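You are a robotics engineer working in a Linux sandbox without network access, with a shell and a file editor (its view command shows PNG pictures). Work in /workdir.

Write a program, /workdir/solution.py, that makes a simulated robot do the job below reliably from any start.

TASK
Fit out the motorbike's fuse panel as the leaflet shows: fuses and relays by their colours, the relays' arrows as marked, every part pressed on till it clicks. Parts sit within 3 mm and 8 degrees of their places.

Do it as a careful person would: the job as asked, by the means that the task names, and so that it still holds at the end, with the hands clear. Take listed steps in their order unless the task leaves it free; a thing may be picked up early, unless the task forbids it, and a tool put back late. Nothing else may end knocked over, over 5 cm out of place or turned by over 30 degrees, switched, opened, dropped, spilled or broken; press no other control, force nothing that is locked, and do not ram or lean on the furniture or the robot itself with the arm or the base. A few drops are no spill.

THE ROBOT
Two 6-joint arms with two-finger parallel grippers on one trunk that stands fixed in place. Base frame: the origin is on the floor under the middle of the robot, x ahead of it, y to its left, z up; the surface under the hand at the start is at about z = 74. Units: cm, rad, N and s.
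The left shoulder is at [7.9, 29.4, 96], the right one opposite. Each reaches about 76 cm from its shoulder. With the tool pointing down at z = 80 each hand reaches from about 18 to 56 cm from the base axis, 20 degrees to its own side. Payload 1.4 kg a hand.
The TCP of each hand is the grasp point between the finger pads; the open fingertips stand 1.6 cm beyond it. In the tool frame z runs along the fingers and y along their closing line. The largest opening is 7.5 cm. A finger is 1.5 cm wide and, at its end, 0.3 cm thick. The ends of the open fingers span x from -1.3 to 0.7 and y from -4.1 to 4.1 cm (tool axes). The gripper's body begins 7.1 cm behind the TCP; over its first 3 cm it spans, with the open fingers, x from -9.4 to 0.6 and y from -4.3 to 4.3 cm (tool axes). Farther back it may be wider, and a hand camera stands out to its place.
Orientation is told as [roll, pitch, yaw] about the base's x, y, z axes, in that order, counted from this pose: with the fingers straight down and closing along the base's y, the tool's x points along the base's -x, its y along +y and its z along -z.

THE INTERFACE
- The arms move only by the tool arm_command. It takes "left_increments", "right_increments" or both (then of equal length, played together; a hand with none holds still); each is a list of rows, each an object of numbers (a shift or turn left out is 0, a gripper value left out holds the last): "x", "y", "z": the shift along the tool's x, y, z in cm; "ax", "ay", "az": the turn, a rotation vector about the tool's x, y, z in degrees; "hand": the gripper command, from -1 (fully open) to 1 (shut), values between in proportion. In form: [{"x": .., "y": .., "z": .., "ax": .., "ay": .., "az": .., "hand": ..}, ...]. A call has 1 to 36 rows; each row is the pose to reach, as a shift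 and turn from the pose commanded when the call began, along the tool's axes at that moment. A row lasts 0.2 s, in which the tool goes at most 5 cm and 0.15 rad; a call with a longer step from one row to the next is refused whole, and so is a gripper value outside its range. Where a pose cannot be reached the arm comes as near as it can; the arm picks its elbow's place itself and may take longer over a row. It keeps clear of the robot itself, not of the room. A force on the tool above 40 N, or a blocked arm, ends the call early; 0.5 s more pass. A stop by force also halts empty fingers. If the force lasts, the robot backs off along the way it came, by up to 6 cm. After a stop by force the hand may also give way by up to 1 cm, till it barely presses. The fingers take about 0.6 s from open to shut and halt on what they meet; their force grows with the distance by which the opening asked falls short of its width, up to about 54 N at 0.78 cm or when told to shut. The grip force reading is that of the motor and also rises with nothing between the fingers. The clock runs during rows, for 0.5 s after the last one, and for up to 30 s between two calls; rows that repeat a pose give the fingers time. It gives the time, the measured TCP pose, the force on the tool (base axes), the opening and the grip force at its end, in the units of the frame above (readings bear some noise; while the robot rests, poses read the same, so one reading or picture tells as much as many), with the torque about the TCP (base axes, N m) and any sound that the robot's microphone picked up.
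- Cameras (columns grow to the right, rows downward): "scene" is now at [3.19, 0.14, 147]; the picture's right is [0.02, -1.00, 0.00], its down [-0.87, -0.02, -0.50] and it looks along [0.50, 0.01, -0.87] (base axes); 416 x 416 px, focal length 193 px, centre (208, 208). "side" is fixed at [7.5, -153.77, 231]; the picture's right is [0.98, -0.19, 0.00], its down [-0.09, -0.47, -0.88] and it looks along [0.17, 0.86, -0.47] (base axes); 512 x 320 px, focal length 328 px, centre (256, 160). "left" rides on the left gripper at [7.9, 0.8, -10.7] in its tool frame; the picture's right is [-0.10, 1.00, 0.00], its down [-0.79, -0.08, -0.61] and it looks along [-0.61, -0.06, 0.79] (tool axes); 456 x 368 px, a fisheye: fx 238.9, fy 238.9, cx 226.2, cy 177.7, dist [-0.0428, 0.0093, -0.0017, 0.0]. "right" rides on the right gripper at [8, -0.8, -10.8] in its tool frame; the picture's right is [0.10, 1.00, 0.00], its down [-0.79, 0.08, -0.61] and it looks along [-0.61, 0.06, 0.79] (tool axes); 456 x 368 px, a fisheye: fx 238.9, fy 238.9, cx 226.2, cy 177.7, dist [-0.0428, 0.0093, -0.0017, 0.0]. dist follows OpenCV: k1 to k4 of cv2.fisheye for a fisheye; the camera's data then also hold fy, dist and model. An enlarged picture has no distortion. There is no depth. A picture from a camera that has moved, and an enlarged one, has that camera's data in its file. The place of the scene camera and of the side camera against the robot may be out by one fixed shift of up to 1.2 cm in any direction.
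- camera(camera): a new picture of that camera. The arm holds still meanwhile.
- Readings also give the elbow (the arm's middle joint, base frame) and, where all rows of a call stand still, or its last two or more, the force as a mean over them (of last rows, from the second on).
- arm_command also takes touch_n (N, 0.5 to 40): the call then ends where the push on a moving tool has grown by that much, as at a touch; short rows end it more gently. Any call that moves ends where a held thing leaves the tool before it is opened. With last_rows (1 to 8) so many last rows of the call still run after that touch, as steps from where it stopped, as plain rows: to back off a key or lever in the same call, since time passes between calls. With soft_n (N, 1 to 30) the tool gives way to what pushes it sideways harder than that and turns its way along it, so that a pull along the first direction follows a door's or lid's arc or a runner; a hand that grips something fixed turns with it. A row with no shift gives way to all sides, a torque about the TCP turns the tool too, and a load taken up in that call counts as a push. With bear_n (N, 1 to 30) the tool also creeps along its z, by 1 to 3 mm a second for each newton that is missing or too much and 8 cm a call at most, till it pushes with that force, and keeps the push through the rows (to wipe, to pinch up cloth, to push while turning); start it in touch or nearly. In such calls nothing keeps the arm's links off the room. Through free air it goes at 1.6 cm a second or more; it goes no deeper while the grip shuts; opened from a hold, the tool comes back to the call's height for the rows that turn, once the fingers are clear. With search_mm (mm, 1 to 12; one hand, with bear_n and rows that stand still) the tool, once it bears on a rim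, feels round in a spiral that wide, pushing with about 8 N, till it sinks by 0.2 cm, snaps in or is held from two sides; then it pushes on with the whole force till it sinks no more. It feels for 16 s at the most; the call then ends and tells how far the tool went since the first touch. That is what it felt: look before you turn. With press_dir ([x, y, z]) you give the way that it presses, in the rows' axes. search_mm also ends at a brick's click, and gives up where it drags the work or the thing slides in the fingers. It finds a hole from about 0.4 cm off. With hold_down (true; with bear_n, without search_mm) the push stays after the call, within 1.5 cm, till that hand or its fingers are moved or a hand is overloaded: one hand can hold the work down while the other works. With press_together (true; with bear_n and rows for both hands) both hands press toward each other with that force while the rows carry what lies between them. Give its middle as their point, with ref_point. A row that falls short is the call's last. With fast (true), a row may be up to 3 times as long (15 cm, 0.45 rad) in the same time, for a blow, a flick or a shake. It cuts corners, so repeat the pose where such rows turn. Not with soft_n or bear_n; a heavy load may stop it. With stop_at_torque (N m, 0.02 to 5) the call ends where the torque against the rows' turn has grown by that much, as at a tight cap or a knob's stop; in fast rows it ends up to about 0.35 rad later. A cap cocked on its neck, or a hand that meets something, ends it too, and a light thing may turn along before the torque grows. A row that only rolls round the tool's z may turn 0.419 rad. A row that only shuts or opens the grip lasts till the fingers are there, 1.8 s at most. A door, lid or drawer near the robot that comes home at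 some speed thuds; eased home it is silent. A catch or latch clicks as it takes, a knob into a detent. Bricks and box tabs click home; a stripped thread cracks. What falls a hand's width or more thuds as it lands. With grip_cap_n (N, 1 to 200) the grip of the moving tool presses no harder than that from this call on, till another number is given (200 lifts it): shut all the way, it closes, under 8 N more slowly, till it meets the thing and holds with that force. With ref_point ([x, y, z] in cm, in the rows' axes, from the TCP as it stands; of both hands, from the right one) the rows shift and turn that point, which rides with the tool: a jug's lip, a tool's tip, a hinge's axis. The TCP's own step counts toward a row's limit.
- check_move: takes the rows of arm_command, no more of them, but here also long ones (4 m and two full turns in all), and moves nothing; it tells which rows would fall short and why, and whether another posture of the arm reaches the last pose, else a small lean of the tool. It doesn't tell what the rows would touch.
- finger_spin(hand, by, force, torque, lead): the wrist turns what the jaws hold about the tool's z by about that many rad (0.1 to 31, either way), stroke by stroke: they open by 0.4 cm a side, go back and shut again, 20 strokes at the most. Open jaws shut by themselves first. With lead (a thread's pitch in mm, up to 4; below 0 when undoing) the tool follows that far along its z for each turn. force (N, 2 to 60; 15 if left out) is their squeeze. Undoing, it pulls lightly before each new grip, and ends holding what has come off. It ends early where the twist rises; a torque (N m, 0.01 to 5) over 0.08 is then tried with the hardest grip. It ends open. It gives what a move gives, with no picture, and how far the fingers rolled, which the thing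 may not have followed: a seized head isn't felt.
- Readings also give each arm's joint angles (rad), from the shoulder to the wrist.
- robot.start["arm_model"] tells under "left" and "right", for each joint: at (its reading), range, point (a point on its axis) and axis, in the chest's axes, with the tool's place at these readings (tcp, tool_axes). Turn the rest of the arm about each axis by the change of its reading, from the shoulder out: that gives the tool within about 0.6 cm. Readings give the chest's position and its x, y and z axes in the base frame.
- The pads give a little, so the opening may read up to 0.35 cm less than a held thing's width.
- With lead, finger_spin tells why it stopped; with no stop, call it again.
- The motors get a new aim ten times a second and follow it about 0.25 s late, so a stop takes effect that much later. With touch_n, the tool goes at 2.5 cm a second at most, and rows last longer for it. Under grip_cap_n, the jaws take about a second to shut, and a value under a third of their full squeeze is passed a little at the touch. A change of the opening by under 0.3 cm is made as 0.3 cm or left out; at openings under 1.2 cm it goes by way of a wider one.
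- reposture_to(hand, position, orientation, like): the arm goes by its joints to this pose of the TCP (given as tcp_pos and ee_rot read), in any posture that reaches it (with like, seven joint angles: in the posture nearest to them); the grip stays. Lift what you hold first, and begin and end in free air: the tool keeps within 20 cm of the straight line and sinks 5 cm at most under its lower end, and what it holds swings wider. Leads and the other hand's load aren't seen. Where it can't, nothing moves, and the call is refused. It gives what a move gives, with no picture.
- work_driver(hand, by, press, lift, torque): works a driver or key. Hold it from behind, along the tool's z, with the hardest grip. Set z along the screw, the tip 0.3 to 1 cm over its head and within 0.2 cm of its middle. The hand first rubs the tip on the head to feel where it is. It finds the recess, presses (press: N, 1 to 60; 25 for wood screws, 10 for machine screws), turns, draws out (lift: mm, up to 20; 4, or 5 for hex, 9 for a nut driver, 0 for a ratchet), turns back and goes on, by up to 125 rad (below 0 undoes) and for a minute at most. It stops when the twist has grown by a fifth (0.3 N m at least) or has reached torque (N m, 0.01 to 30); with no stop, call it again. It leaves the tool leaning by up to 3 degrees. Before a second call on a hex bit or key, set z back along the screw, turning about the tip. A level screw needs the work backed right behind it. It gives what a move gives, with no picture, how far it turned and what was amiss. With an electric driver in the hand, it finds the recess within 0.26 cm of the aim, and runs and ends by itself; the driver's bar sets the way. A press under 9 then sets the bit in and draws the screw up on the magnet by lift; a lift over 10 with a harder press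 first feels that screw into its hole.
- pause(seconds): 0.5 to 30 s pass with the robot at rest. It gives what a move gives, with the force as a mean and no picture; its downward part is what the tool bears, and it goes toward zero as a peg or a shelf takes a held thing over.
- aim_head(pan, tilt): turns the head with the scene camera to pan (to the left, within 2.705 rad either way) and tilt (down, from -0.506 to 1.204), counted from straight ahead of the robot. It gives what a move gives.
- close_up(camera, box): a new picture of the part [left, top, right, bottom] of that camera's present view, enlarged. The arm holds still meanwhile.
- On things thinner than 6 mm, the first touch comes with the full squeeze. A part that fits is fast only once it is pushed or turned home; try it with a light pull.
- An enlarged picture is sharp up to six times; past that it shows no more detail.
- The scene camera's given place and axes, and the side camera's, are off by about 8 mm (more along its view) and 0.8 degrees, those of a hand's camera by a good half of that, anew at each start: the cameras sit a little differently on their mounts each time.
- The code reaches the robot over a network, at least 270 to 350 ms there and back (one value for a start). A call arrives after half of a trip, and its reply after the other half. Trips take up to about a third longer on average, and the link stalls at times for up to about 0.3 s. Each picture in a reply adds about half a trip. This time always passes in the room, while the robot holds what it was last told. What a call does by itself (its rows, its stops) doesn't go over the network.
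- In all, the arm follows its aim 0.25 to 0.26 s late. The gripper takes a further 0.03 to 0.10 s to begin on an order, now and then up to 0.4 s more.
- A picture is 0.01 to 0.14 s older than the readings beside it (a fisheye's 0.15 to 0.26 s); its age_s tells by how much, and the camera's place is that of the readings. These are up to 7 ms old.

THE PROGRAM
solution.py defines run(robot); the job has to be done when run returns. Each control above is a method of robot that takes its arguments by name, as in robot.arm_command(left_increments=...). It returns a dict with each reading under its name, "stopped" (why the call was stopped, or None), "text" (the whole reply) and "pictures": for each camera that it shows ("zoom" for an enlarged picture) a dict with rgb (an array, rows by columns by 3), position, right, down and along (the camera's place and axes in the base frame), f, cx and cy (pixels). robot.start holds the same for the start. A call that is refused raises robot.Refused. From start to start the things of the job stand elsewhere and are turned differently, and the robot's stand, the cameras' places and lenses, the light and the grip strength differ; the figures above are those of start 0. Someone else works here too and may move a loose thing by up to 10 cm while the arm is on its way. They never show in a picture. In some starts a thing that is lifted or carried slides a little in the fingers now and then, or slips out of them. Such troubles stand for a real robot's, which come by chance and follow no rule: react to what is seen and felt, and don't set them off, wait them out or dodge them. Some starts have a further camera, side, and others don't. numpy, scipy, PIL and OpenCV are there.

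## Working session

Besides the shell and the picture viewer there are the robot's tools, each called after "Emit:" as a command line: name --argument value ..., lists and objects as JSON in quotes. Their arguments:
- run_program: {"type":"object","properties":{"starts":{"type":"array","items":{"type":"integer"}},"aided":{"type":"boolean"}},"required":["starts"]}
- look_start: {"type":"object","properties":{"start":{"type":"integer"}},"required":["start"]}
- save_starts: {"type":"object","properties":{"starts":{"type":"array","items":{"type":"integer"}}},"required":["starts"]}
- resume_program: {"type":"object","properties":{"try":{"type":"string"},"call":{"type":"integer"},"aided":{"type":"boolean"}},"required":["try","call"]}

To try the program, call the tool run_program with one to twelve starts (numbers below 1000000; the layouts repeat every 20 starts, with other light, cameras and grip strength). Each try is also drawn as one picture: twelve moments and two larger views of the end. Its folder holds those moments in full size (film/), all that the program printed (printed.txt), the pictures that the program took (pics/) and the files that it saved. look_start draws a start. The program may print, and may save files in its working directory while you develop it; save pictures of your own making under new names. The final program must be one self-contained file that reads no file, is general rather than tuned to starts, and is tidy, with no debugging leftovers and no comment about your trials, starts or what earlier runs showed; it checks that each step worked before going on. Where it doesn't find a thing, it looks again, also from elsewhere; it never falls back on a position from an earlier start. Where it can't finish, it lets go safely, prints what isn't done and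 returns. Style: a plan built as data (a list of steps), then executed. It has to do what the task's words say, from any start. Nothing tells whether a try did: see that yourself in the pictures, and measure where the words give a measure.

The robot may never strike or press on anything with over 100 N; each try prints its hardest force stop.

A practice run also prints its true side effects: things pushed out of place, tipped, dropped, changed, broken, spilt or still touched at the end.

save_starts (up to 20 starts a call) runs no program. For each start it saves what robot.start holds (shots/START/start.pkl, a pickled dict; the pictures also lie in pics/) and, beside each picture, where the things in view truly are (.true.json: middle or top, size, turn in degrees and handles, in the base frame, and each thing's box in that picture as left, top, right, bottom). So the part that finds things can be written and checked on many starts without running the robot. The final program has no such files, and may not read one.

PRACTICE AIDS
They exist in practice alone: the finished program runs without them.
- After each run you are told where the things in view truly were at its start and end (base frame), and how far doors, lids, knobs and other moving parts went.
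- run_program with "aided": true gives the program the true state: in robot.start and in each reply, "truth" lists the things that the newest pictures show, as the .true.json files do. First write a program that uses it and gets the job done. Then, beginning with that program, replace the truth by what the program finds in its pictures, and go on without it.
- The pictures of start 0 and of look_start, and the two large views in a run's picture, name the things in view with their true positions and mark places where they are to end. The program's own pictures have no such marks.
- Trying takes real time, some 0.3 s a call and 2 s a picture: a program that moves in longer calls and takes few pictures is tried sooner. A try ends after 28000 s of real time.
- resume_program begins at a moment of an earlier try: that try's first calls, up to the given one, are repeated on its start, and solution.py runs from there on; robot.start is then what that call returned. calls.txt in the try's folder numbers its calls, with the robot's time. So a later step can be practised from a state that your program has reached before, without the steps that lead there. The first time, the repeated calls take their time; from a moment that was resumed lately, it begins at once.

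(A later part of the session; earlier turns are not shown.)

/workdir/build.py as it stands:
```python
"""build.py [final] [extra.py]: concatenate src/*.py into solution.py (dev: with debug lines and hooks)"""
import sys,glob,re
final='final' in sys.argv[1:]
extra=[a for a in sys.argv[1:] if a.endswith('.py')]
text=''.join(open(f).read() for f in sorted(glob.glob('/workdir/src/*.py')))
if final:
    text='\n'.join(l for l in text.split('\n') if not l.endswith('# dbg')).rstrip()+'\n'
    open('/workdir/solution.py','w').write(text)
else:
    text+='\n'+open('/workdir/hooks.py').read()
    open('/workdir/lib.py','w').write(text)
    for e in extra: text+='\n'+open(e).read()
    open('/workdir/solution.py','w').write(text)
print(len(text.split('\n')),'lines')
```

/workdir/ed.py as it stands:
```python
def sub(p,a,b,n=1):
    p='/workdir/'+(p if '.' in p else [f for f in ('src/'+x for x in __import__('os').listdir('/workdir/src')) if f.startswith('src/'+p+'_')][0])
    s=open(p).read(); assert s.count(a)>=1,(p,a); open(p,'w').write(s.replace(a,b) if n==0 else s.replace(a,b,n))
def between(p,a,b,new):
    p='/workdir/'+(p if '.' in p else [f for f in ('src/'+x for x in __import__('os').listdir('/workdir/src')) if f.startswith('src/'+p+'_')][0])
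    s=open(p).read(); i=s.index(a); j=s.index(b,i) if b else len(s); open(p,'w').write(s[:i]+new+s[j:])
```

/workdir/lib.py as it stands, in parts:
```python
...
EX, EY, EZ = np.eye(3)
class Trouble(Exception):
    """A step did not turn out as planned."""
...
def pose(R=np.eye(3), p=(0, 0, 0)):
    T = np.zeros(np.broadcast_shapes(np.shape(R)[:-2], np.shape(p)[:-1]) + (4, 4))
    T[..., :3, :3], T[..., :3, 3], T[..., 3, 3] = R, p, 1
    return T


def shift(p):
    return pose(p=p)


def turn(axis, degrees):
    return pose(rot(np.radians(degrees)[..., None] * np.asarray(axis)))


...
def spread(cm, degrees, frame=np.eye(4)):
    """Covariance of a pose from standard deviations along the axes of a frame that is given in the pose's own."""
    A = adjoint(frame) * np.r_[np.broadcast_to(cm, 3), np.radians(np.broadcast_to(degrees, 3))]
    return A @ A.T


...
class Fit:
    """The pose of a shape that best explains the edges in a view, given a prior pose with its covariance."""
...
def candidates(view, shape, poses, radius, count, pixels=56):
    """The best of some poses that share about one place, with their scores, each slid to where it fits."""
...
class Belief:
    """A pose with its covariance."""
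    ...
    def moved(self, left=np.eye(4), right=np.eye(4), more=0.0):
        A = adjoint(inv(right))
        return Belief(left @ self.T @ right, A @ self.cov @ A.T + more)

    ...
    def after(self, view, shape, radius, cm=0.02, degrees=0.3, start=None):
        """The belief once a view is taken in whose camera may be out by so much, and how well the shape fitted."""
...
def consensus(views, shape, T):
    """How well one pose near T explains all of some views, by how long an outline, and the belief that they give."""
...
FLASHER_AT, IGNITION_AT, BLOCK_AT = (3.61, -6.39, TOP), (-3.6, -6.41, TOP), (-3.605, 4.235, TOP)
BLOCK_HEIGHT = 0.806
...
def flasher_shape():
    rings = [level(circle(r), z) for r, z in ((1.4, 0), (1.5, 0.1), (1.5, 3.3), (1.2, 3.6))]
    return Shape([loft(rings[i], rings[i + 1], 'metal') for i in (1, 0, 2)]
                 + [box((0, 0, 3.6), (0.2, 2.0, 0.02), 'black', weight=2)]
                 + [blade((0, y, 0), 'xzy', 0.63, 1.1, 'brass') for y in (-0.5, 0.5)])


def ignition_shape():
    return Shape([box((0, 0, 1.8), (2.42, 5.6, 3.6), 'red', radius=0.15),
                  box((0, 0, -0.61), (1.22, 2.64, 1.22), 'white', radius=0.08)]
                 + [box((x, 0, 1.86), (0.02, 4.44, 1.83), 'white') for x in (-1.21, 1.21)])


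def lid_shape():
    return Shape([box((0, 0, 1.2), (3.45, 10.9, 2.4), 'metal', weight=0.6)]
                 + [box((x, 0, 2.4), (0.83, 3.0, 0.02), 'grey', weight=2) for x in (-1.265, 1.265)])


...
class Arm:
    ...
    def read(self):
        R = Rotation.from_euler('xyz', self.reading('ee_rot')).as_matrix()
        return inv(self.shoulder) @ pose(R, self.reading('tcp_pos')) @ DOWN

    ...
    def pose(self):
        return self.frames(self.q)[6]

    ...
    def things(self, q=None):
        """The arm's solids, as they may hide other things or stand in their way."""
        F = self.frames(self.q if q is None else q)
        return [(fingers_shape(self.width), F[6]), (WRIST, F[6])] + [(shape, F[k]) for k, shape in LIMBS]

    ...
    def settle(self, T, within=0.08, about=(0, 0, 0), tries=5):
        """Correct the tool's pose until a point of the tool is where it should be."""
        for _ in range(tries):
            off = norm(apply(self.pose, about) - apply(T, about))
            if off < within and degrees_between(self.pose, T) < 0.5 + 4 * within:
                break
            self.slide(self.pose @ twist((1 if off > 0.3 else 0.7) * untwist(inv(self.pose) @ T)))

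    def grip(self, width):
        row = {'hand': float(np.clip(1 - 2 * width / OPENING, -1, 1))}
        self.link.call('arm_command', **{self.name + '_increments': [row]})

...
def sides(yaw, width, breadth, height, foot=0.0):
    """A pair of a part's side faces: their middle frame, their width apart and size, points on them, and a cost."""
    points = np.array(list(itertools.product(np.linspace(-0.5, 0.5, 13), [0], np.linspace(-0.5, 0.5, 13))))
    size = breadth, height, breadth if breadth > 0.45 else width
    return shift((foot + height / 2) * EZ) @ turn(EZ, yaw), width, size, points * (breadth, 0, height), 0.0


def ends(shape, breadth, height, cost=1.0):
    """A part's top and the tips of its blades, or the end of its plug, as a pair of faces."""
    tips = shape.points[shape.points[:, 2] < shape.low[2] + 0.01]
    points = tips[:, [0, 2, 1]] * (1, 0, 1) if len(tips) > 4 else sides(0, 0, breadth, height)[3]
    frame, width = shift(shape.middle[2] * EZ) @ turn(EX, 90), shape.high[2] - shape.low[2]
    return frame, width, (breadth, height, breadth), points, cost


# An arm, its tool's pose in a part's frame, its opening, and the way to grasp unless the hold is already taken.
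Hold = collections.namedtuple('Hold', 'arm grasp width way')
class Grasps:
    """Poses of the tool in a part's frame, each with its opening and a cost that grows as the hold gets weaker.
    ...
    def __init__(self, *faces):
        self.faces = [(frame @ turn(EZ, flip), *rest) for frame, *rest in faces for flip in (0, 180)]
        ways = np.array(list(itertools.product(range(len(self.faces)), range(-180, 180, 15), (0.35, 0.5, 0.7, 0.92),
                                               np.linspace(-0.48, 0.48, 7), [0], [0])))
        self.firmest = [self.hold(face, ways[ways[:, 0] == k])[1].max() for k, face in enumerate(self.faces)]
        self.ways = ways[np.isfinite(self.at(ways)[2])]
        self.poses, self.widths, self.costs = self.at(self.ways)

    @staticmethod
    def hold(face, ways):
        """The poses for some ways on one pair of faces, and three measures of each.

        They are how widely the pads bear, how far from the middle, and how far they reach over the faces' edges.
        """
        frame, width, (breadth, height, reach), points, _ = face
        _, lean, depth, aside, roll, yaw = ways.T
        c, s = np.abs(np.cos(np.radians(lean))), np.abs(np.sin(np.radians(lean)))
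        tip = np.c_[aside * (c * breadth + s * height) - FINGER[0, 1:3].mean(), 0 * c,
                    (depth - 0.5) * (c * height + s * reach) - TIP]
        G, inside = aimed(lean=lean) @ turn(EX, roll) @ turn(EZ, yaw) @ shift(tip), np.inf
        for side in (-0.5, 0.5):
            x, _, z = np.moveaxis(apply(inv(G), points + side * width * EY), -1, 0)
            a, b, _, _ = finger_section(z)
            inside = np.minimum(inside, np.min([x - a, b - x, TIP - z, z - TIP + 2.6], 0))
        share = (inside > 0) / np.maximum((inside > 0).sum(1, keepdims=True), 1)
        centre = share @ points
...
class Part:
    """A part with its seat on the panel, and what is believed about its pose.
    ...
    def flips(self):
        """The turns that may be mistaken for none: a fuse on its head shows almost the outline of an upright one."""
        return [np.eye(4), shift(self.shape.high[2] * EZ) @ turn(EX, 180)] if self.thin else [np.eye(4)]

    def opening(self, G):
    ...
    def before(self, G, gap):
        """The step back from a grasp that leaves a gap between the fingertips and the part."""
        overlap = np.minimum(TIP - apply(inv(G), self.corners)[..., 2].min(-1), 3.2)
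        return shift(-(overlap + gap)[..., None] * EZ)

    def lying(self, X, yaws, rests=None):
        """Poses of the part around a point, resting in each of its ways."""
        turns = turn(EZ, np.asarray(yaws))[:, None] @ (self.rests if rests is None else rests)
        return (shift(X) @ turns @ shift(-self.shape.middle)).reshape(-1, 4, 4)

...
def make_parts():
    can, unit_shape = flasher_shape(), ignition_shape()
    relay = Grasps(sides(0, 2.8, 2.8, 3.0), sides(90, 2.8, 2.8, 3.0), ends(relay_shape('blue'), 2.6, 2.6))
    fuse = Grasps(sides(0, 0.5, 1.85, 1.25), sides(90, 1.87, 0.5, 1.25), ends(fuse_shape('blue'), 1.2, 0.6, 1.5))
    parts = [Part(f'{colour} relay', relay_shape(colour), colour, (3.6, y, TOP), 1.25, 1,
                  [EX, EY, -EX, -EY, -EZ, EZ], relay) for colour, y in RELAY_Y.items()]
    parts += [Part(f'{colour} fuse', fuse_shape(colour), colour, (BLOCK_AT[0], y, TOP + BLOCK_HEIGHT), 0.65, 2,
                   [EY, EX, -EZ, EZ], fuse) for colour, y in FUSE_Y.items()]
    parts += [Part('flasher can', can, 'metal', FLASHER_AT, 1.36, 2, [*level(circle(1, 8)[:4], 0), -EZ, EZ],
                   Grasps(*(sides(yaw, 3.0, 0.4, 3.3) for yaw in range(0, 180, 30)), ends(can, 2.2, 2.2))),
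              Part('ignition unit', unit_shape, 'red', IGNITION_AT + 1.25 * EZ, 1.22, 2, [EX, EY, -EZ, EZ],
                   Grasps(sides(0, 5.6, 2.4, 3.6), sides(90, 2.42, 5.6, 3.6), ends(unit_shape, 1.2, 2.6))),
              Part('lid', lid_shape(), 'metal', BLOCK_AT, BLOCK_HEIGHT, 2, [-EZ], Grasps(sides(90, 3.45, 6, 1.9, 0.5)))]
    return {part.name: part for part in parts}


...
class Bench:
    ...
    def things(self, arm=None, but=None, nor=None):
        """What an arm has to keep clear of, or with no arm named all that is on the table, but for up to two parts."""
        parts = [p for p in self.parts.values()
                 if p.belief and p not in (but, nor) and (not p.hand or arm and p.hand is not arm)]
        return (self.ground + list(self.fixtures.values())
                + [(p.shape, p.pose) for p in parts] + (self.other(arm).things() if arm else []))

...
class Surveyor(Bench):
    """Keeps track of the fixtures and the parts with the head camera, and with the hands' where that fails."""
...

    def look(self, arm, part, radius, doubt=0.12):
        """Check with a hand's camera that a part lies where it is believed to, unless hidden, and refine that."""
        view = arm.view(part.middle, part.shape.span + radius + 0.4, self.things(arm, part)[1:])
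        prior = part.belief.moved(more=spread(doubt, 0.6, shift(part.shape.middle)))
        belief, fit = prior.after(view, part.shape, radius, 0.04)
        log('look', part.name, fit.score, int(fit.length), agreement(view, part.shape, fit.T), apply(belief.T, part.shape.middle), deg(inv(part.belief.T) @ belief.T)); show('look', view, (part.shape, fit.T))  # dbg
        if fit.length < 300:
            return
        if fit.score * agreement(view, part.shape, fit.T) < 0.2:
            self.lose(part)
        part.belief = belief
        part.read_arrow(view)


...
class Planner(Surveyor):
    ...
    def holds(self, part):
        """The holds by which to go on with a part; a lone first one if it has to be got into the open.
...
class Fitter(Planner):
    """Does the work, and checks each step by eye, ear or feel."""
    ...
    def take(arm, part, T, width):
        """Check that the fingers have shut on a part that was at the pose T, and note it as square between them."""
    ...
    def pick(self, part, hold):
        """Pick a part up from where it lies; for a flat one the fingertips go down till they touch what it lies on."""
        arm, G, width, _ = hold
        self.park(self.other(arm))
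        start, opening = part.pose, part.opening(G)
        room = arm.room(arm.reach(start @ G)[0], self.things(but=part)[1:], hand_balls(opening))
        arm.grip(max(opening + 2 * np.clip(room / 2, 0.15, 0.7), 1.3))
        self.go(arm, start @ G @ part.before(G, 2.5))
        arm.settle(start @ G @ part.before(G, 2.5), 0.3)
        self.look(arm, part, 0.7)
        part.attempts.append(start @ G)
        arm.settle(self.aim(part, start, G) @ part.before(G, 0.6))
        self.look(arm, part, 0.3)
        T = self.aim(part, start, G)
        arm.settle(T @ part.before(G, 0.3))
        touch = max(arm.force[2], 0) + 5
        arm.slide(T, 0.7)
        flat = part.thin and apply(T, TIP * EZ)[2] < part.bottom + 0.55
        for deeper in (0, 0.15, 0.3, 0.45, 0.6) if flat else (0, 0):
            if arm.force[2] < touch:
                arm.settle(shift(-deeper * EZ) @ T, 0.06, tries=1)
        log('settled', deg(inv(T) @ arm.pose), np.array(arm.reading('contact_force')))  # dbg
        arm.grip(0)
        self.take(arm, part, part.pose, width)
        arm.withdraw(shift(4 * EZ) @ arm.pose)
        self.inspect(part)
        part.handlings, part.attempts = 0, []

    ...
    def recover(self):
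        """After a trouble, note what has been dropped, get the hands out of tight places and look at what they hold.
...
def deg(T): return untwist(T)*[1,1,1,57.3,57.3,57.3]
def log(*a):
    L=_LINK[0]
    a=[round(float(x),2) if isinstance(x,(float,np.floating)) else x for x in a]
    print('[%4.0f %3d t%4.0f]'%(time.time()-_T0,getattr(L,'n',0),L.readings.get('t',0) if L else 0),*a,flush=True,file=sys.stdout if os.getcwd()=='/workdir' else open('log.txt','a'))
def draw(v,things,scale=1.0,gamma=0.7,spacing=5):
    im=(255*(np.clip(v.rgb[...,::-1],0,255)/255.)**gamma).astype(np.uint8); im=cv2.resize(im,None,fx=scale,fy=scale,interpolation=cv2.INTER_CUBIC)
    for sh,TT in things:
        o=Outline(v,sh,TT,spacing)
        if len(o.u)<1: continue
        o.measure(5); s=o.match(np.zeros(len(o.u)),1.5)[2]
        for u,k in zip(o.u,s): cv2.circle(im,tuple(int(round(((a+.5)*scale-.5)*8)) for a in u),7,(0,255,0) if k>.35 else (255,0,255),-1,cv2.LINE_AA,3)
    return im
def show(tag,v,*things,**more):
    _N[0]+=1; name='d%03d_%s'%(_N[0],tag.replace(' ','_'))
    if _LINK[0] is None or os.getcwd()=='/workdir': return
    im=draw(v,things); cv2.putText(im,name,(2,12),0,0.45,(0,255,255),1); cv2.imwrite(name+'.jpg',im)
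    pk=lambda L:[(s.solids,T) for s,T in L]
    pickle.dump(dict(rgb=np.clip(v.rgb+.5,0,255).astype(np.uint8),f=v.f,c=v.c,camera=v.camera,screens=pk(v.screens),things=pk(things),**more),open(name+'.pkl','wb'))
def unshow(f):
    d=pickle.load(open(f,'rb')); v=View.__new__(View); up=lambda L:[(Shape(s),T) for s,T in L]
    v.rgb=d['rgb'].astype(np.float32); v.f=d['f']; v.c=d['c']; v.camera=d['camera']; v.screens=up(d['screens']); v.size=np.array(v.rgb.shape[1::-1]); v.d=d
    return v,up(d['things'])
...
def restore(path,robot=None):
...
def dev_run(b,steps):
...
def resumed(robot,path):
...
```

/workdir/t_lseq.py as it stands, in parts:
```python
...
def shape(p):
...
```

View /tmp/m.png

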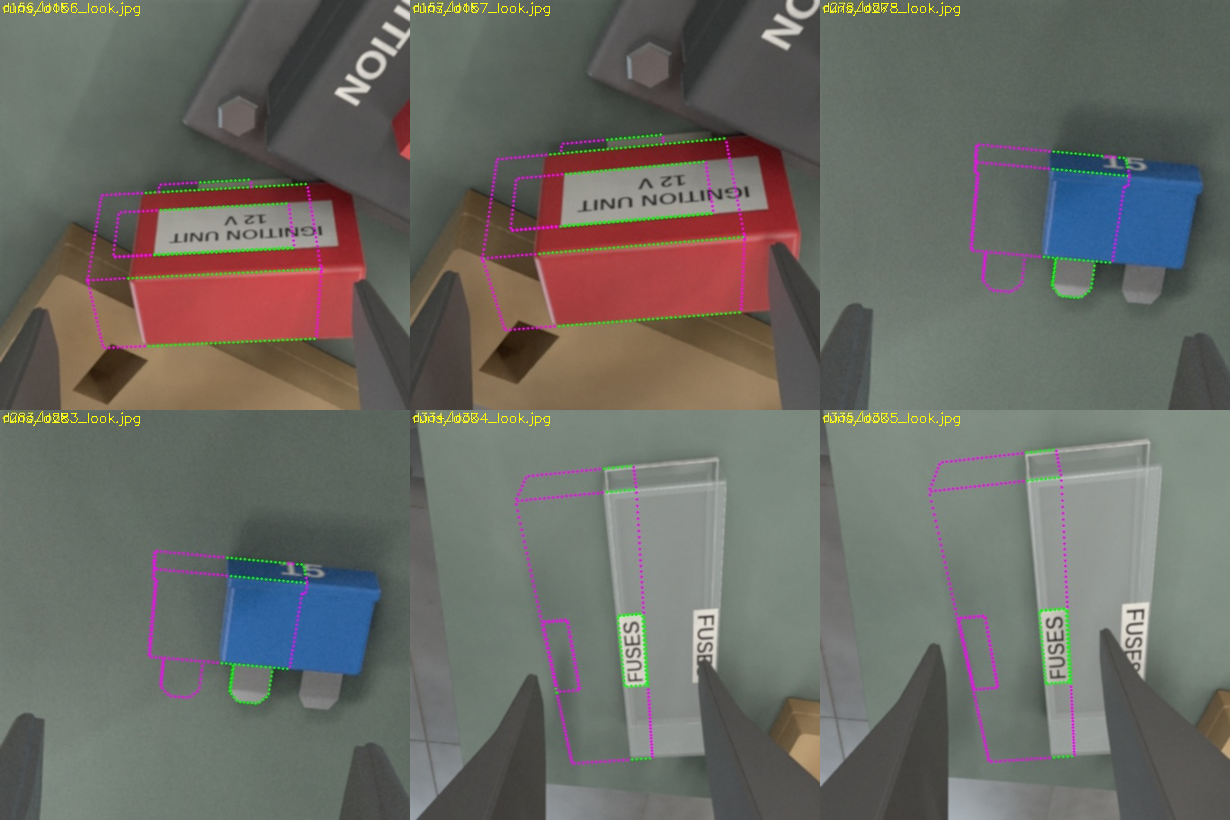

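```bash
cd /workdir && grep -n "self.look(\|\.look(" src/*.py; cat > e2.py <<'E'
from ed import *
sub('h',"""    def look(self, arm, part, radius, doubt=0.12):
        \"\"\"Check with a hand's camera that a part lies where it is believed to, unless hidden, and refine that.\"\"\"
        view = arm.view(part.middle, part.shape.span + radius + 0.4, self.things(arm, part)[1:])
        prior = part.belief.moved(more=spread(doubt, 0.6, shift(part.shape.middle)))
        belief, fit = prior.after(view, part.shape, radius, 0.04)
""","""    def look(self, arm, part, radius):
        \"\"\"Check with a hand's camera that a part lies where it is believed to, unless hidden, and refine that.

        An arm's errors change with its posture, so a poor fit is followed by a wider search.
        \"\"\"
        centre, screens = shift(part.shape.middle), self.things(arm, part)[1:]
        view = arm.view(part.middle, part.shape.span + radius + 0.4, screens)
        belief, fit = part.belief.moved(more=spread(0.12, 0.6, centre)).after(view, part.shape, radius, 0.04)
        if fit.score < 0.62:
            wide = arm.view(part.middle, part.shape.span + 2.2, screens)
            other = self.seek(wide, part, 2.0)
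            log('  wider', fit.score, other[1].score, int(other[1].length), deg(inv(part.belief.T) @ other[0].T)); show('wider', wide, (part.shape, other[1].T))  # dbg
            if other[1].score > max(fit.score + 0.1, 0.45) and other[1].length > 200:
                view, (belief, fit) = wide, other
""")
sub('h',"""    def look(self, arm, part, radius):
""","""    @staticmethod
    def seek(view, part, radius):
        \"\"\"The best belief and fit for a part that may be up to a radius away from where it is believed to be.\"\"\"
        prior = part.belief.moved(more=spread(radius / 3, 1, shift(part.shape.middle)))
        turns = shift(part.middle) @ turn(EZ, np.array([-4, 0, 4])) @ shift(-part.middle)
        guesses = candidates(view, part.shape, turns @ part.pose, radius, 3, 80)
        return max((prior.after(view, part.shape, 0, 0.04, start=T) for _, T in guesses), key=lambda t: t[1].score)

    def look(self, arm, part, radius):
""")
E
python3 e2.py && python3 build.py >/dev/null && cp final_053.py solution.py && cat > t_wide.py <<'E'
from lib import *
import glob,sys
P=make_parts()
def which(sh):
    for p in P.values():
        if len(p.shape.points)==len(sh.points) and np.allclose(p.shape.points,sh.points,atol=0.1) and p.shape.paint[0]==sh.paint[0]: return p
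ims=[]
for f in sys.argv[1:]:
    v,th=unshow(f); sh,T=th[0]; p=which(sh); p.belief=Belief(T,spread(0.2,1,shift(sh.middle)))
    old=Fit(v,p.shape,T,spread(.05,.3),6)
    t=time.time(); b,fit=Surveyor.seek(v,p,2.0)
    print(f[5:],p.name,'%.2f -> %.2f'%(old.score,fit.score),int(old.length),int(fit.length),deg(inv(T)@b.T),'%.1fs'%(time.time()-t))
    ims.append(draw(v,[(p.shape,fit.T)]))
for i,im in enumerate(ims[:12]): cv2.imwrite('/tmp/w%02d.jpg'%i,im)
E
D=runs/054_start113; python3 t_wide.py $D/d{156,157,278,283,334,335}_look.pkl
```

```text
src/j_skills.py:95:        self.look(arm, part, 0.7)
src/j_skills.py:98:        self.look(arm, part, 0.3)
054_start113/d156_look.pkl ignition unit 0.50 -> 0.83 1736 1660 [ 0.03 -1.12  0.05 -1.47  0.19  1.07] 0.2s
054_start113/d157_look.pkl ignition unit 0.48 -> 0.81 1945 1852 [ 0.05 -1.2   0.07 -0.93  0.22  0.8 ] 0.2s
054_start113/d278_look.pkl blue fuse 0.27 -> 0.81 968 897 [ 0.94  0.05 -0.03 -0.4   0.04 -0.43] 0.3s
054_start113/d283_look.pkl blue fuse 0.27 -> 0.81 964 895 [ 0.94  0.04 -0.02 -0.01  0.01 -0.35] 0.3s
054_start113/d334_look.pkl lid 0.34 -> 0.34 1657 1663 [ 0.02 -0.02  0.03 -0.22 -0.43  0.02] 0.2s
054_start113/d335_look.pkl lid 0.30 -> 0.34 1733 1830 [ 0.93  1.08 -0.05  0.94 -1.58 -0.61] 0.2s
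```

```bash
cd /workdir && cat > e3.py <<'E'
from ed import *
sub('h',"""            wide = arm.view(part.middle, part.shape.span + 2.2, screens)
            other = self.seek(wide, part, 2.0)
""","""            wide = arm.view(part.middle, part.shape.span + 2.8, screens)
            other = self.seek(wide, part, 2.7)
""")
E
python3 e3.py; sed -i 's/seek(v,p,2.0)/seek(v,p,2.7)/' t_wide.py; python3 build.py >/dev/null; cp final_053.py solution.py; D=runs/054_start113; python3 t_wide.py $D/d{156,157,278,283,334,335}_look.pkl; ls runs/04[3-9]*/*_look.pkl runs/051*/*_look.pkl | wc -l; python3 t_wide.py $(ls runs/04[3-9]*/*_look.pkl runs/051*/*_look.pkl) 2>&1 > /tmp/wide.txt; python3 - <<'E'
import re,numpy as np
n=0
for l in open('/tmp/wide.txt'):
    m=re.search(r'([\d.]+) -> ([\d.]+) (\d+) (\d+) \[([^\]]*)\]',l)
    a,b=float(m[1]),float(m[2]); d=np.array(m[5].split(),float)
    n+=a<0.62
    if a<0.62 and b>max(a+0.1,0.45): print(l.strip())
print(n)
E
```

```text
054_start113/d156_look.pkl ignition unit 0.50 -> 0.83 1736 1660 [ 0.03 -1.12  0.05 -1.47  0.19  1.06] 0.2s
054_start113/d157_look.pkl ignition unit 0.48 -> 0.81 1945 1852 [ 0.05 -1.2   0.07 -0.93  0.21  0.8 ] 0.2s
054_start113/d278_look.pkl blue fuse 0.27 -> 0.81 968 897 [ 0.94  0.06 -0.03 -0.39  0.04 -0.44] 0.4s
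054_start113/d283_look.pkl blue fuse 0.27 -> 0.81 964 895 [ 0.94  0.04 -0.02 -0.02  0.01 -0.34] 0.5s
054_start113/d334_look.pkl lid 0.34 -> 0.89 1657 1509 [-2.57  0.03 -0.03 -0.11  0.9   0.03] 0.2s
054_start113/d335_look.pkl lid 0.30 -> 0.87 1733 1460 [-2.55 -0.02  0.04 -0.22  0.57 -0.17] 0.2s
974
044_start53/d347_look.pkl lid 0.42 -> 0.89 1799 1548 [ 0.26 -0.04 -0.04 -0.27  0.44 -0.08] 0.2s
044_start64/d173_look.pkl green fuse 0.58 -> 0.69 832 810 [ 0.01  0.11 -0.03  3.15  0.02 -0.53] 0.6s
044_start68/d227_look.pkl yellow fuse 0.41 -> 0.56 285 207 [-1.5   0.32 -1.28  0.09  0.04 -0.18] 0.3s
045_start66/d061_look.pkl white relay 0.61 -> 0.73 1134 1176 [0.   0.01 0.   0.3  0.91 2.95] 0.4s
047_start76/d198_look.pkl ignition unit 0.55 -> 0.80 1445 1354 [ 0.15  0.05 -0.23 -1.08 -4.16 -0.24] 0.2s
93
```

```bash
cd /workdir && python3 - <<'E'
import re,glob,numpy as np
R=[]
for f in sorted(glob.glob('runs/04[0-9]*/log.txt')+glob.glob('runs/05[14]*/log.txt')):
    L=open(f).read().split('\n')
    for i,l in enumerate(L):
        if '] settled' in l and '] shut' in L[i+1] and any(' look ' in k for k in L[i-3:i]):
            m=re.findall(r'\[([^\]]*)\]',l); d=np.array(m[1].split(),float); F=np.array(m[2].split(),float)
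            R.append((np.linalg.norm(d[:3]),F[2],'missed' in L[i+2],L[i+1][17:45],f[5:-8],d[:3]))
print(len(R))
for r in sorted(R,key=lambda r:-r[0])[:25]: print(r)
print([ (round(r[0],2),r[1]) for r in R if r[2]])
E
```

```text
492
(np.float64(1.5472879499304582), np.float64(21.9), True, ' shut left 0.0 3.45 [-0.6 -0', '054_start113', array([ 0.12,  0.09, -1.54]))
(np.float64(1.2080562900792329), np.float64(13.2), True, 'shut right 0.0 4.71 [-2.5 -0', '044_start53', array([-0.13, -0.05, -1.2 ]))
(np.float64(0.651536645170477), np.float64(11.5), True, 'shut left 0.0 1.87 [-0.5  1.', '051_start117', array([ 0.1 ,  0.07, -0.64]))
(np.float64(0.5838664230798), np.float64(14.5), True, 'shut left 0.0 1.88 [-2.8 -4.', '054_start113', array([ 0.12, -0.04, -0.57]))
(np.float64(0.5818075283115542), np.float64(13.0), True, 'shut left 0.0 1.87 [-1.2 -0.', '044_start57', array([ 0.1 ,  0.06, -0.57]))
(np.float64(0.5647123161398201), np.float64(18.4), True, 'shut left 0.0 1.88 [-3.1 -4.', '045_start73', array([-0.02, -0.07, -0.56]))
(np.float64(0.5468089245796927), np.float64(14.9), True, 'shut left 0.0 1.87 [-3.6  0.', '047_start78', array([ 0.17,  0.45, -0.26]))
(np.float64(0.5330103188494572), np.float64(-0.1), False, 'shut right 1.76 1.87 [-3.2 -', '047_start108', array([0.11, 0.04, 0.52]))
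(np.float64(0.5015974481593781), np.float64(0.9), True, 'shut left 2.98 4.13 [-2.7  0', '051_start105', array([ 0.02, -0.24, -0.44]))
(np.float64(0.4967896939349688), np.float64(4.1), False, 'shut right 1.74 1.87 [-2.3 -', '041_start48', array([ 0.1 , -0.08,  0.48]))
(np.float64(0.48887626246321264), np.float64(-0.1), False, 'shut left 4.59 4.71 [-0.7  0', '047_start82', array([-0.25, -0.33, -0.26]))
(np.float64(0.4830113870293329), np.float64(-0.5), False, 'shut right 1.76 1.87 [ 0.3 -', '051_start128', array([0.05, 0.02, 0.48]))
(np.float64(0.4650806381693394), np.float64(-1.2), True, 'shut right 3.53 4.71 [-3.8  ', '047_start79', array([0.31, 0.19, 0.29]))
(np.float64(0.40137264480778956), np.float64(-0.4), False, 'shut right 2.85 3.0 [3.3 1.4', '051_start121', array([-0.31, -0.17, -0.19]))
(np.float64(0.3880721582386451), np.float64(-1.5), False, ' shut left 3.42 3.45 [-2.1  ', '044_start54', array([ 0.25, -0.16,  0.25]))
(np.float64(0.38065732621348564), np.float64(10.7), True, 'shut left 0.0 1.87 [-4.  -3.', '047_start84', array([ 0.02, -0.22, -0.31]))
(np.float64(0.3781534080237807), np.float64(7.2), False, 'shut right 1.74 1.87 [1.5 3.', '041_start48', array([-0.03, -0.14,  0.35]))
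(np.float64(0.37013511046643494), np.float64(6.5), False, ' shut right 1.77 1.87 [0.1 0', '044_start53', array([ 0.01, -0.  ,  0.37]))
(np.float64(0.35972211497209894), np.float64(-0.9), False, 'shut left 3.42 3.45 [ 1.5 -1', '045_start72', array([0.13, 0.15, 0.3 ]))
(np.float64(0.35735136770411274), np.float64(-0.8), False, 'shut left 5.53 5.6 [ 2.9 -3.', '044_start53', array([ 0.24, -0.05,  0.26]))
(np.float64(0.3518522417151836), np.float64(-0.4), False, 'shut left 4.62 4.71 [-1.9  0', '044_start62', array([0.22, 0.15, 0.23]))
(np.float64(0.34088121098118623), np.float64(1.2), False, 'shut right 2.72 2.8 [-1.5 -2', '047_start108', array([-0.15,  0.24, -0.19]))
(np.float64(0.32419130154894654), np.float64(20.6), False, 'shut left 1.76 1.87 [-3.1  0', '051_start121', array([0.21, 0.09, 0.23]))
(np.float64(0.3207802986469088), np.float64(6.8), False, 'shut right 1.77 1.87 [-3.8 -', '054_start113', array([ 0.07, -0.14, -0.28]))
(np.float64(0.3168595903550972), np.float64(0.4), False, 'shut left 4.01 4.13 [ 4.9  0', '051_start102', array([0.14, 0.18, 0.22]))
[(np.float64(1.21), np.float64(13.2)), (np.float64(0.58), np.float64(13.0)), (np.float64(0.06), np.float64(2.0)), (np.float64(0.56), np.float64(18.4)), (np.float64(0.55), np.float64(14.9)), (np.float64(0.47), np.float64(-1.2)), (np.float64(0.38), np.float64(10.7)), (np.float64(0.5), np.float64(0.9)), (np.float64(0.65), np.float64(11.5)), (np.float64(0.11), np.float64(1.1)), (np.float64(0.58), np.float64(14.5)), (np.float64(1.55), np.float64(21.9))]
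```

```bash
cd /workdir && cat > e4.py <<'E'
from ed import *
sub('h',"""        if fit.score < 0.62:
            wide""","""        if fit.length < 300:
            log('look', part.name, 'hidden'); show('look', view, (part.shape, fit.T))  # dbg
            return
        if fit.score < 0.62:
            wide""")
sub('h',"other[1].length > 200:","other[1].length > 300:")
sub('h',"""        if fit.length < 300:
            return
        if fit.score * agreement""","""        if fit.score * agreement""")
sub('j',"""        arm.settle(start @ G @ part.before(G, 2.5), 0.3)
        self.look(arm, part, 0.7)
        part.attempts.append(start @ G)
        arm.settle(self.aim(part, start, G) @ part.before(G, 0.6))
        self.look(arm, part, 0.3)
""","""        self.close_in(arm, part, start, G, 2.5, 0.7)
        part.attempts.append(start @ G)
        self.close_in(arm, part, start, G, 0.6, 0.3)
""")
sub('j',"""        arm.grip(0)
        self.take(arm, part, part.pose, width)
""","""        if (inv(T) @ arm.pose)[2, 3] < -0.45:
            raise Trouble(f'the {arm.name} hand does not get round the {part.name}')
        arm.grip(0)
        self.take(arm, part, part.pose, width)
""")
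sub('j',"""    @staticmethod
    def aim(part, planned, G):
""","""    def close_in(self, arm, part, planned, G, gap, radius):
        \"\"\"Hold the fingertips a gap short of a lying part, and look till it is where they aim.\"\"\"
        for _ in range(3):
            expected = part.middle
            arm.settle(self.aim(part, planned, G) @ part.before(G, gap), 0.12 * gap)
            self.look(arm, part, radius)
            if norm(part.middle - expected) < radius + 0.1:
                break

    @staticmethod
    def aim(part, planned, G):
""")
sub('f',"""# An arm, its tool's""","""def rims(shape, wall, length):
    \"\"\"A lid's top and the rims of its long walls as a pair of faces.\"\"\"
    frame, width, size, _, cost = ends(shape, 2 * wall, length)
    return frame, width, size, np.array(list(itertools.product((-wall, wall), [0], np.linspace(-0.5, 0.5, 41) * length))), cost


# An arm, its tool's""")
sub('f',"""              Part('lid', lid_shape(), 'metal', BLOCK_AT, BLOCK_HEIGHT, 2, [-EZ], Grasps(sides(90, 3.45, 6, 1.9, 0.5)))]
""","""              Part('lid', lid, 'metal', BLOCK_AT, BLOCK_HEIGHT, 2, [-EZ],
                   Grasps(sides(90, 3.45, 6, 1.9, 0.5), rims(lid, 1.65, 7)))]
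""")
sub('f',"can, unit_shape = flasher_shape(), ignition_shape()","can, unit_shape, lid = flasher_shape(), ignition_shape(), lid_shape()")
sub('f',"""        \"\"\"The turns that may be mistaken for none: a fuse on its head shows almost the outline of an upright one.\"\"\"
        return [np.eye(4), shift(self.shape.high[2] * EZ) @ turn(EX, 180)] if self.thin else [np.eye(4)]
""","""        \"\"\"The turns that may be mistaken for none: on its head, a fuse or the lid has almost its upright outline.\"\"\"
        return [np.eye(4)] + [shift(self.shape.high[2] * EZ) @ turn(EX, 180)] * (self.thin or self.clear)
""")
E
python3 e4.py && python3 build.py >/dev/null; cp final_053.py solution.py; cat > t_lidside.py <<'E'
from lib import *
import sys
b=restore([f for f in __import__('glob').glob('runs/054_start113/ck_*_red_fuse.pkl') if 'hover' not in f][0])
b.parts['blue fuse'].belief=None
p=b.parts['lid']=make_parts()['lid']
g=p.grasps; print(len(g.ways),[ (g.ways[:,0]==k).sum() for k in range(4)],[g.costs[g.ways[:,0]==k].min() for k in range(4)])
for X,yaw,rest in (((-14.6,-14.9,1.725),10,EX),((-14.6,-14.9,1.725),190,EX),((-15,0,1.725),100,EX),((-15,0,1.725),40,EX),((-15,-5,1.2),40,EZ),((-15,-5,1.2),0,EZ),((-15,-5,1.2),0,-EZ)):
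    R=np.array([pose(Rotation.align_vectors([-EZ], [rest])[0].as_matrix())])
    p.belief=Belief(p.lying(X,[yaw],R)[0],spread(.1,1)); t=time.time(); h=b.holds(p); print(X,yaw,rest,len(h),time.time()-t)
E
python3 t_lidside.py 2>&1 | cut -c1-330
```

```text
1224 [np.int64(538), np.int64(538), np.int64(74), np.int64(74)] [np.float64(0.06917660592185937), np.float64(0.06917660592185937), np.float64(1.9620966526819843), np.float64(1.9620966526819843)]
[  10 844 t1551] chain lid 5.78 [('right', [1.0, 0.0, 0.0], [0.0, 0.0, -1.0], [0.4, 1.1, 1.2]), ('left', [0.0, 0.3, -1.0], [1.0, 0.0, 0.0], [0.0, 0.1, 0.6])] [1.2]
(-14.6, -14.9, 1.725) 10 [1. 0. 0.] 2 8.790943145751953
[  17 844 t1551] chain lid 5.77 [('right', [1.0, 0.1, 0.0], [0.0, 0.0, 1.0], [0.4, -0.9, 1.2]), ('left', [0.0, -0.3, -1.0], [-1.0, 0.0, 0.0], [-0.0, -0.2, 0.7])] [1.2]
(-14.6, -14.9, 1.725) 190 [1. 0. 0.] 2 7.337732315063477
[  26 844 t1551] chain lid 7.79 [('left', [1.0, 0.1, 0.0], [0.0, 0.0, 1.0], [0.4, 3.3, 1.2]), ('right', [0.0, 1.0, -0.2], [1.0, 0.0, 0.0], [-0.0, -1.4, 0.8]), ('left', [0.0, 0.0, -1.0], [1.0, 0.0, 0.0], [0.0, 0.2, 1.6])] [1.2, 1.2]
(-15, 0, 1.725) 100 [1. 0. 0.] 3 8.037883520126343
[  32 844 t1551] chain lid 10.49 [('right', [1.0, -0.1, 0.0], [0.0, 0.0, 1.0], [0.5, -1.3, 1.2]), ('left', [0.0, -1.0, 0.1], [1.0, 0.0, 0.0], [-0.0, -0.1, -0.0]), ('right', [0.0, 0.6, -0.8], [-1.0, 0.0, 0.0], [-0.0, -0.6, 1.6])] [1.2, 1.2]
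[  38 844 t1551] chain lid 6.2 [('right', [1.0, -0.1, 0.0], [0.0, 0.0, 1.0], [0.6, -1.1, 1.2]), ('left', [0.0, -0.1, -1.0], [-1.0, 0.0, 0.0], [0.0, 0.8, 0.5])] [1.2]
(-15, 0, 1.725) 40 [1. 0. 0.] 2 12.12411904335022
[  42 844 t1551] chain lid 4.32 [('right', [0.0, -0.3, 1.0], [1.0, 0.0, 0.0], [-0.0, -0.1, 0.9]), ('left', [0.0, 0.0, -1.0], [-1.0, 0.0, 0.0], [-0.0, -0.2, 1.7])] [1.4]
(-15, -5, 1.2) 40 [0. 0. 1.] 2 3.903006076812744
[  44 844 t1551] chain lid inf [] []
[  50 844 t1551] chain lid 4.37 [('right', [0.0, 0.3, 1.0], [1.0, 0.0, 0.0], [0.0, 1.9, 1.6]), ('left', [0.0, 0.0, -1.0], [-1.0, 0.0, 0.0], [-0.0, -1.1, 0.7])] [1.2]
(-15, -5, 1.2) 0 [0. 0. 1.] 2 7.948926687240601
[  51 844 t1551] chain lid 1.12 [('left', [0.0, 0.1, -1.0], [1.0, 0.0, 0.0], [0.0, 0.7, 0.4])] []
(-15, -5, 1.2) 0 [-0. -0. -1.] 1 1.2187607288360596
```

```bash
cd /workdir && cat > t_lidflip.py <<'E'
from lib import *
import glob
p=make_parts()['lid']; out=[]
for d in sorted(glob.glob('runs/04[0-9]*')+glob.glob('runs/05[124]*')):
    fs=sorted(glob.glob(d+'/d*_examine.pkl')+glob.glob(d+'/d*_confirm.pkl'))[-24:]
    groups=[]
    for f in fs:
        v,th=unshow(f)
        if np.abs(th[0][0].high-p.shape.high).max()>.1: continue
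        if 'examine' in f: groups.append([])
        if groups: groups[-1].append((v,th[0][1]))
    for g in groups:
        if len(g)<2: continue
        views=[v for v,_ in g[:2]]; T=g[1][1]
        r=[consensus(views,p.shape,T@o) for o in p.flips]
        ev=[(s-.3)*l for s,l,_ in r]
        print(d[5:],T[:3,2].round(1),np.round([r[0][0],r[1][0]],2),np.round(ev),'%.2f'%(ev[1]/ev[0]))
E
python3 t_lidflip.py 2>&1 | sort -k1,1 | awk '{print $NF, $0}' | sort -rn | head -22
```

```text
1.60 054_start113 [-1.  -0.1  0.1] [0.83 0.85] [ 705. 1128.] 1.60
1.40 054_start113 [ 1.   0.1 -0. ] [0.79 0.78] [ 895. 1250.] 1.40
1.28 054_start113 [1.  0.1 0. ] [0.71 0.62] [451. 579.] 1.28
0.75 054_start113 [ 1.   0.1 -0. ] [0.58 0.54] [602. 451.] 0.75
0.74 054_start113 [1.  0.1 0.1] [0.76 0.74] [881. 648.] 0.74
0.63 054_start113 [-1.  -0.1  0. ] [0.82 0.51] [624. 396.] 0.63
0.47 054_start113 [ 1.   0.1 -0.2] [0.54 0.41] [458. 217.] 0.47
0.33 047_start81 [-0.1 -0.1  1. ] [0.79 0.77] [1735.  577.] 0.33
0.32 051_start105 [0. 0. 1.] [0.87 0.86] [1972.  632.] 0.32
0.31 054_start113 [-1.  -0.1  0. ] [0.59 0.4 ] [408. 128.] 0.31
0.30 047_start84 [0. 0. 1.] [0.89 0.88] [1984.  590.] 0.30
0.30 045_start67 [0. 0. 1.] [0.91 0.87] [2069.  615.] 0.30
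0.30 045_start63 [0. 0. 1.] [0.87 0.77] [1703.  518.] 0.30
0.30 044_start70 [0. 0. 1.] [0.9  0.87] [2053.  609.] 0.30
0.29 051_start98 [0. 0. 1.] [0.88 0.79] [1978.  567.] 0.29
0.29 051_start121 [0. 0. 1.] [0.9  0.87] [1996.  581.] 0.29
0.29 047_start92 [ 0.  -0.1  1. ] [0.9  0.85] [1970.  570.] 0.29
0.29 047_start85 [-0.  0.  1.] [0.89 0.85] [1914.  550.] 0.29
0.29 045_start72 [ 0. -0.  1.] [0.9  0.82] [2227.  640.] 0.29
0.29 045_start61 [-0.1 -0.   1. ] [0.87 0.82] [2024.  591.] 0.29
0.29 044_start64 [0. 0. 1.] [0.9  0.85] [1937.  571.] 0.29
0.29 044_start55 [0. 0. 1.] [0.87 0.8 ] [1733.  498.] 0.29
```

```bash
cd /workdir && ls runs/054_start113/ck_*; cat > x_res.py <<'E'
def run(robot):
    b=resumed(robot,'/workdir/runs/054_start113/ck_844_red_fuse.pkl'); b.parts['lid']=make_parts()['lid']
    for a in b.arms: a.command=a.read; a.trail=[]
    b.parts['blue fuse'].belief=None; b.recover()
    dev_run(b,[('fit the blue fuse',Fitter.fit,('blue fuse',)),('fit the lid',Fitter.fit,('lid',))])
E
python3 build.py x_res.py
```

```text
runs/054_start113/ck_068_cal.pkl
runs/054_start113/ck_189_hover_blue_relay.pkl
runs/054_start113/ck_208_blue_relay.pkl
runs/054_start113/ck_313_hover_white_relay.pkl
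runs/054_start113/ck_331_white_relay.pkl
runs/054_start113/ck_442_hover_flasher_can.pkl
runs/054_start113/ck_462_flasher_can.pkl
runs/054_start113/ck_562_hover_ignition_unit.pkl
runs/054_start113/ck_578_ignition_unit.pkl
runs/054_start113/ck_646_hover_yellow_fuse.pkl
runs/054_start113/ck_668_yellow_fuse.pkl
runs/054_start113/ck_737_hover_green_fuse.pkl
runs/054_start113/ck_751_green_fuse.pkl
runs/054_start113/ck_816_hover_red_fuse.pkl
runs/054_start113/ck_844_red_fuse.pkl
2310 lines
```

Emit:
resume_program --try "054_start113" --call 1090

```text
start 113: the program ran to its end; ended at 2307 s after 13 calls; force stops 0; side effects: none; picture: runs/055_start113/film.png
truly, at the start (base frame, cm): yellow blade fuse middle [39.6, 42.5, 74.3], turned 172.0 degrees; red blade fuse middle [39.0, 37.2, 74.3], turned 48.0 degrees; blue blade fuse middle [41.7, 21.4, 74.3], turned 144.0 degrees; green blade fuse middle [38.3, 10.3, 74.3], turned -171.0 degrees; white relay middle [48.8, 38.0, 75.4], turned 165.0 degrees; blue relay middle [48.3, 30.0, 77.4], turned 86.0 degrees; flasher can middle [57.3, -5.1, 75.5], turned -56.0 degrees; red ignition unit middle [46.1, -2.8, 76.4], turned -147.0 degrees; clear fuse lid middle [35.8, -4.3, 75.2], turned -78.0 degrees; orange blade fuse middle [36.5, 22.0, 76.3], turned -90.0 degrees; fuse stand middle [36.5, 22.0, 75.0], turned -90.0 degrees; relay stand middle [52.1, 29.8, 75.2], turned -94.0 degrees; flasher stand middle [48.7, -9.5, 75.2], turned -94.0 degrees; float chamber lid middle [58.7, 46.2, 77.2], turned -90.0 degrees; brass float middle [65.2, 41.5, 77.8], turned -90.0 degrees; carburettor parts board middle [65.5, 46.5, 77.0], turned -90.0 degrees
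truly, at the end (base frame, cm): yellow blade fuse middle [47.4, 11.1, 78.7], turned 90.0 degrees; red blade fuse middle [47.4, 15.9, 78.7], turned 90.0 degrees; blue blade fuse middle [33.6, 6.1, 74.3], turned 143.0 degrees; green blade fuse middle [47.4, 13.5, 78.7], turned -90.0 degrees; white relay middle [54.6, 17.5, 78.6], turned -90.0 degrees; blue relay middle [54.6, 10.9, 78.6], turned -91.0 degrees; flasher can middle [54.6, 4.1, 78.9], turned -90.0 degrees; red ignition unit middle [47.4, 4.1, 80.1], turned 90.0 degrees; clear fuse lid middle [35.9, -4.4, 75.7], turned -79.0 degrees; orange blade fuse middle [36.5, 22.0, 76.3], turned -90.0 degrees; fuse stand middle [36.5, 22.0, 75.0], turned -90.0 degrees; flasher stand middle [48.5, -10.9, 75.2], turned -93.0 degrees; relay stand middle [52.1, 29.8, 75.2], turned -94.0 degrees; fuse panel leaflet middle [75.6, 12.5, 87.3], turned -91.0 degrees
CRASH fit the blue fuse
```

```bash
cd /workdir; tail -40 runs/055_start113/log.txt | cut -c1-200
```

```text
[1616 846 t2280] ===== fit the blue fuse
[1620 849 t2286] leaflet 83.83 [15.15  0.    0.    0.    0.   -1.3 ] 2.5
[1621 849 t2286] spot blue fuse 0.75 [-17.41  -4.41   0.32]
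[1622 849 t2286] spot lid 0.53 [-15.06 -14.93   1.73]
[1629 852 t2295] identify blue fuse 0.85 [ 0.8  -0.6  -0.05]
[1631 853 t2295] identify lid 0.52 [0.49 0.19 0.85]
[1637 856 t2307] identify blue fuse 0.66 [ 0.8  -0.6   0.02]
[1637 856 t2307] CRASH Traceback (most recent call last):
  File "solution.py", line 2293, in dev_run
    try: skill(b,*args)
         ~~~~~^^^^^^^^^
  File "solution.py", line 2164, in fit
    self.advance(part)
    ~~~~~~~~~~~~^^^^^^
  File "solution.py", line 2123, in advance
    self.examine(part)
    ~~~~~~~~~~~~^^^^^^
  File "solution.py", line 1433, in examine
    score = self.confirm(arm, part, views)
  File "solution.py", line 1452, in confirm
    for T, own in guesses for over in part.flips]
                                      ^^^^^^^^^^
  File "solution.py", line 1016, in flips
    return [np.eye(4)] + [shift(self.shape.high[2] * EZ) @ turn(EX, 180)] * (self.thin or self.clear)
                         ~~~~~~~~~~~~~~~~~~~~~~~~~~~~~~~~~~~~~~~~~~~~~~~~~^~~~~~~~~~~~~~~~~~~~~~~~~~~
TypeError: can't multiply sequence by non-int of type 'numpy.bool'
```

```bash
cd /workdir && cat > e5.py <<'E'
from ed import *
sub('f',"""        return [np.eye(4)] + [shift(self.shape.high[2] * EZ) @ turn(EX, 180)] * (self.thin or self.clear)
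""","""        over = shift(self.shape.high[2] * EZ) @ turn(EX, 180)
        return [np.eye(4), over] if self.thin or self.clear else [np.eye(4)]
""")
sub('f',"""    frame, width, size, _, cost = ends(shape, 2 * wall, length)
    return frame, width, size, np.array(list(itertools.product((-wall, wall), [0], np.linspace(-0.5, 0.5, 41) * length))), cost
""","""    frame, width, size, _, cost = ends(shape, 2 * wall, length)
    points = np.array(list(itertools.product((-wall, wall), [0], np.linspace(-0.5, 0.5, 41) * length)))
    return frame, width, size, points, cost
""")
E
python3 e5.py && python3 build.py x_res.py && python3 -c "
from lib import *
print([(k,len(p.flips)) for k,p in make_parts().items()])"
```

```text
2312 lines
[('white relay', 1), ('blue relay', 1), ('yellow fuse', 2), ('green fuse', 2), ('red fuse', 2), ('blue fuse', 2), ('flasher can', 1), ('ignition unit', 1), ('lid', 2)]
```

Emit:
resume_program --try "054_start113" --call 1090

```text
start 113: the program ran to its end; ended at 3056 s after 409 calls; force stops 9, the hardest at 53 N; side effects: none; picture: runs/056_start113/film.png
truly, at the start (base frame, cm): yellow blade fuse middle [39.6, 42.5, 74.3], turned 172.0 degrees; red blade fuse middle [39.0, 37.2, 74.3], turned 48.0 degrees; blue blade fuse middle [41.7, 21.4, 74.3], turned 144.0 degrees; green blade fuse middle [38.3, 10.3, 74.3], turned -171.0 degrees; white relay middle [48.8, 38.0, 75.4], turned 165.0 degrees; blue relay middle [48.3, 30.0, 77.4], turned 86.0 degrees; flasher can middle [57.3, -5.1, 75.5], turned -56.0 degrees; red ignition unit middle [46.1, -2.8, 76.4], turned -147.0 degrees; clear fuse lid middle [35.8, -4.3, 75.2], turned -78.0 degrees; orange blade fuse middle [36.5, 22.0, 76.3], turned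 -90.0 degrees; fuse stand middle [36.5, 22.0, 75.0], turned -90.0 degrees; relay stand middle [52.1, 29.8, 75.2], turned -94.0 degrees; flasher stand middle [48.7, -9.5, 75.2], turned -94.0 degrees; float chamber lid middle [58.7, 46.2, 77.2], turned -90.0 degrees; brass float middle [65.2, 41.5, 77.8], turned -90.0 degrees; carburettor parts board middle [65.5, 46.5, 77.0], turned -90.0 degrees
truly, at the end (base frame, cm): 
Another try at the lid, because the left arm was stopped: stopped in row 2 (left hand): the force on the tool passed its limit at 49 N (the readings are from after the stop); the commanded pose is now the measured one.
Another try at the lid, because the left arm was stopped: stopped in row 2 (left hand): the force on the tool passed its limit at 53 N (the readings are from after the stop); the commanded pose is now the measured one.
Another try at the lid, because the left arm was stopped: stopped in row 3 (left hand): the force on the tool passed its limit at 46 N (the readings are from after the stop); the commanded pose is now the measured one.
Another try at the lid, because the left arm was stopped: stopped in row 2 (left hand): the force on the tool passed its limit at 42 N (the readings are from after the stop); the commanded pose is now the measured one.
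Another try at the lid, because the left arm was stopped: stopped in row 2 (left hand): the force on the tool passed its limit at 42 N (the readings are from after the stop); the commanded pose is now the measured one.
Another try at the lid, because the left arm was stopped: stopped in row 2 (left hand): the force on the tool passed its limit at 44 N (the readings are from after the stop); the commanded pose is now the measured one.
Another try at the lid, because the right hand missed the lid.
Another try at the lid, because the lid is not where it was seen.
Another try at the lid, because the left arm was stopped: stopped in row 2 (left hand): the force on the tool passed its limit at 43 N (the readings are from after the stop); the commanded pose is now the measured one.
Another try at the lid, because the left arm was stopped: stopped in row 2 (left hand): the force on the tool passed its limit at 47 N (the readings are from after the stop); the commanded pose is now the measured one.
FAILED fit the lid the left arm was stopped: stopped in row 2 (left hand): the force on the tool passed its limit at 43 N (the readings are from after the stop); the commanded pose is now the measured one
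```

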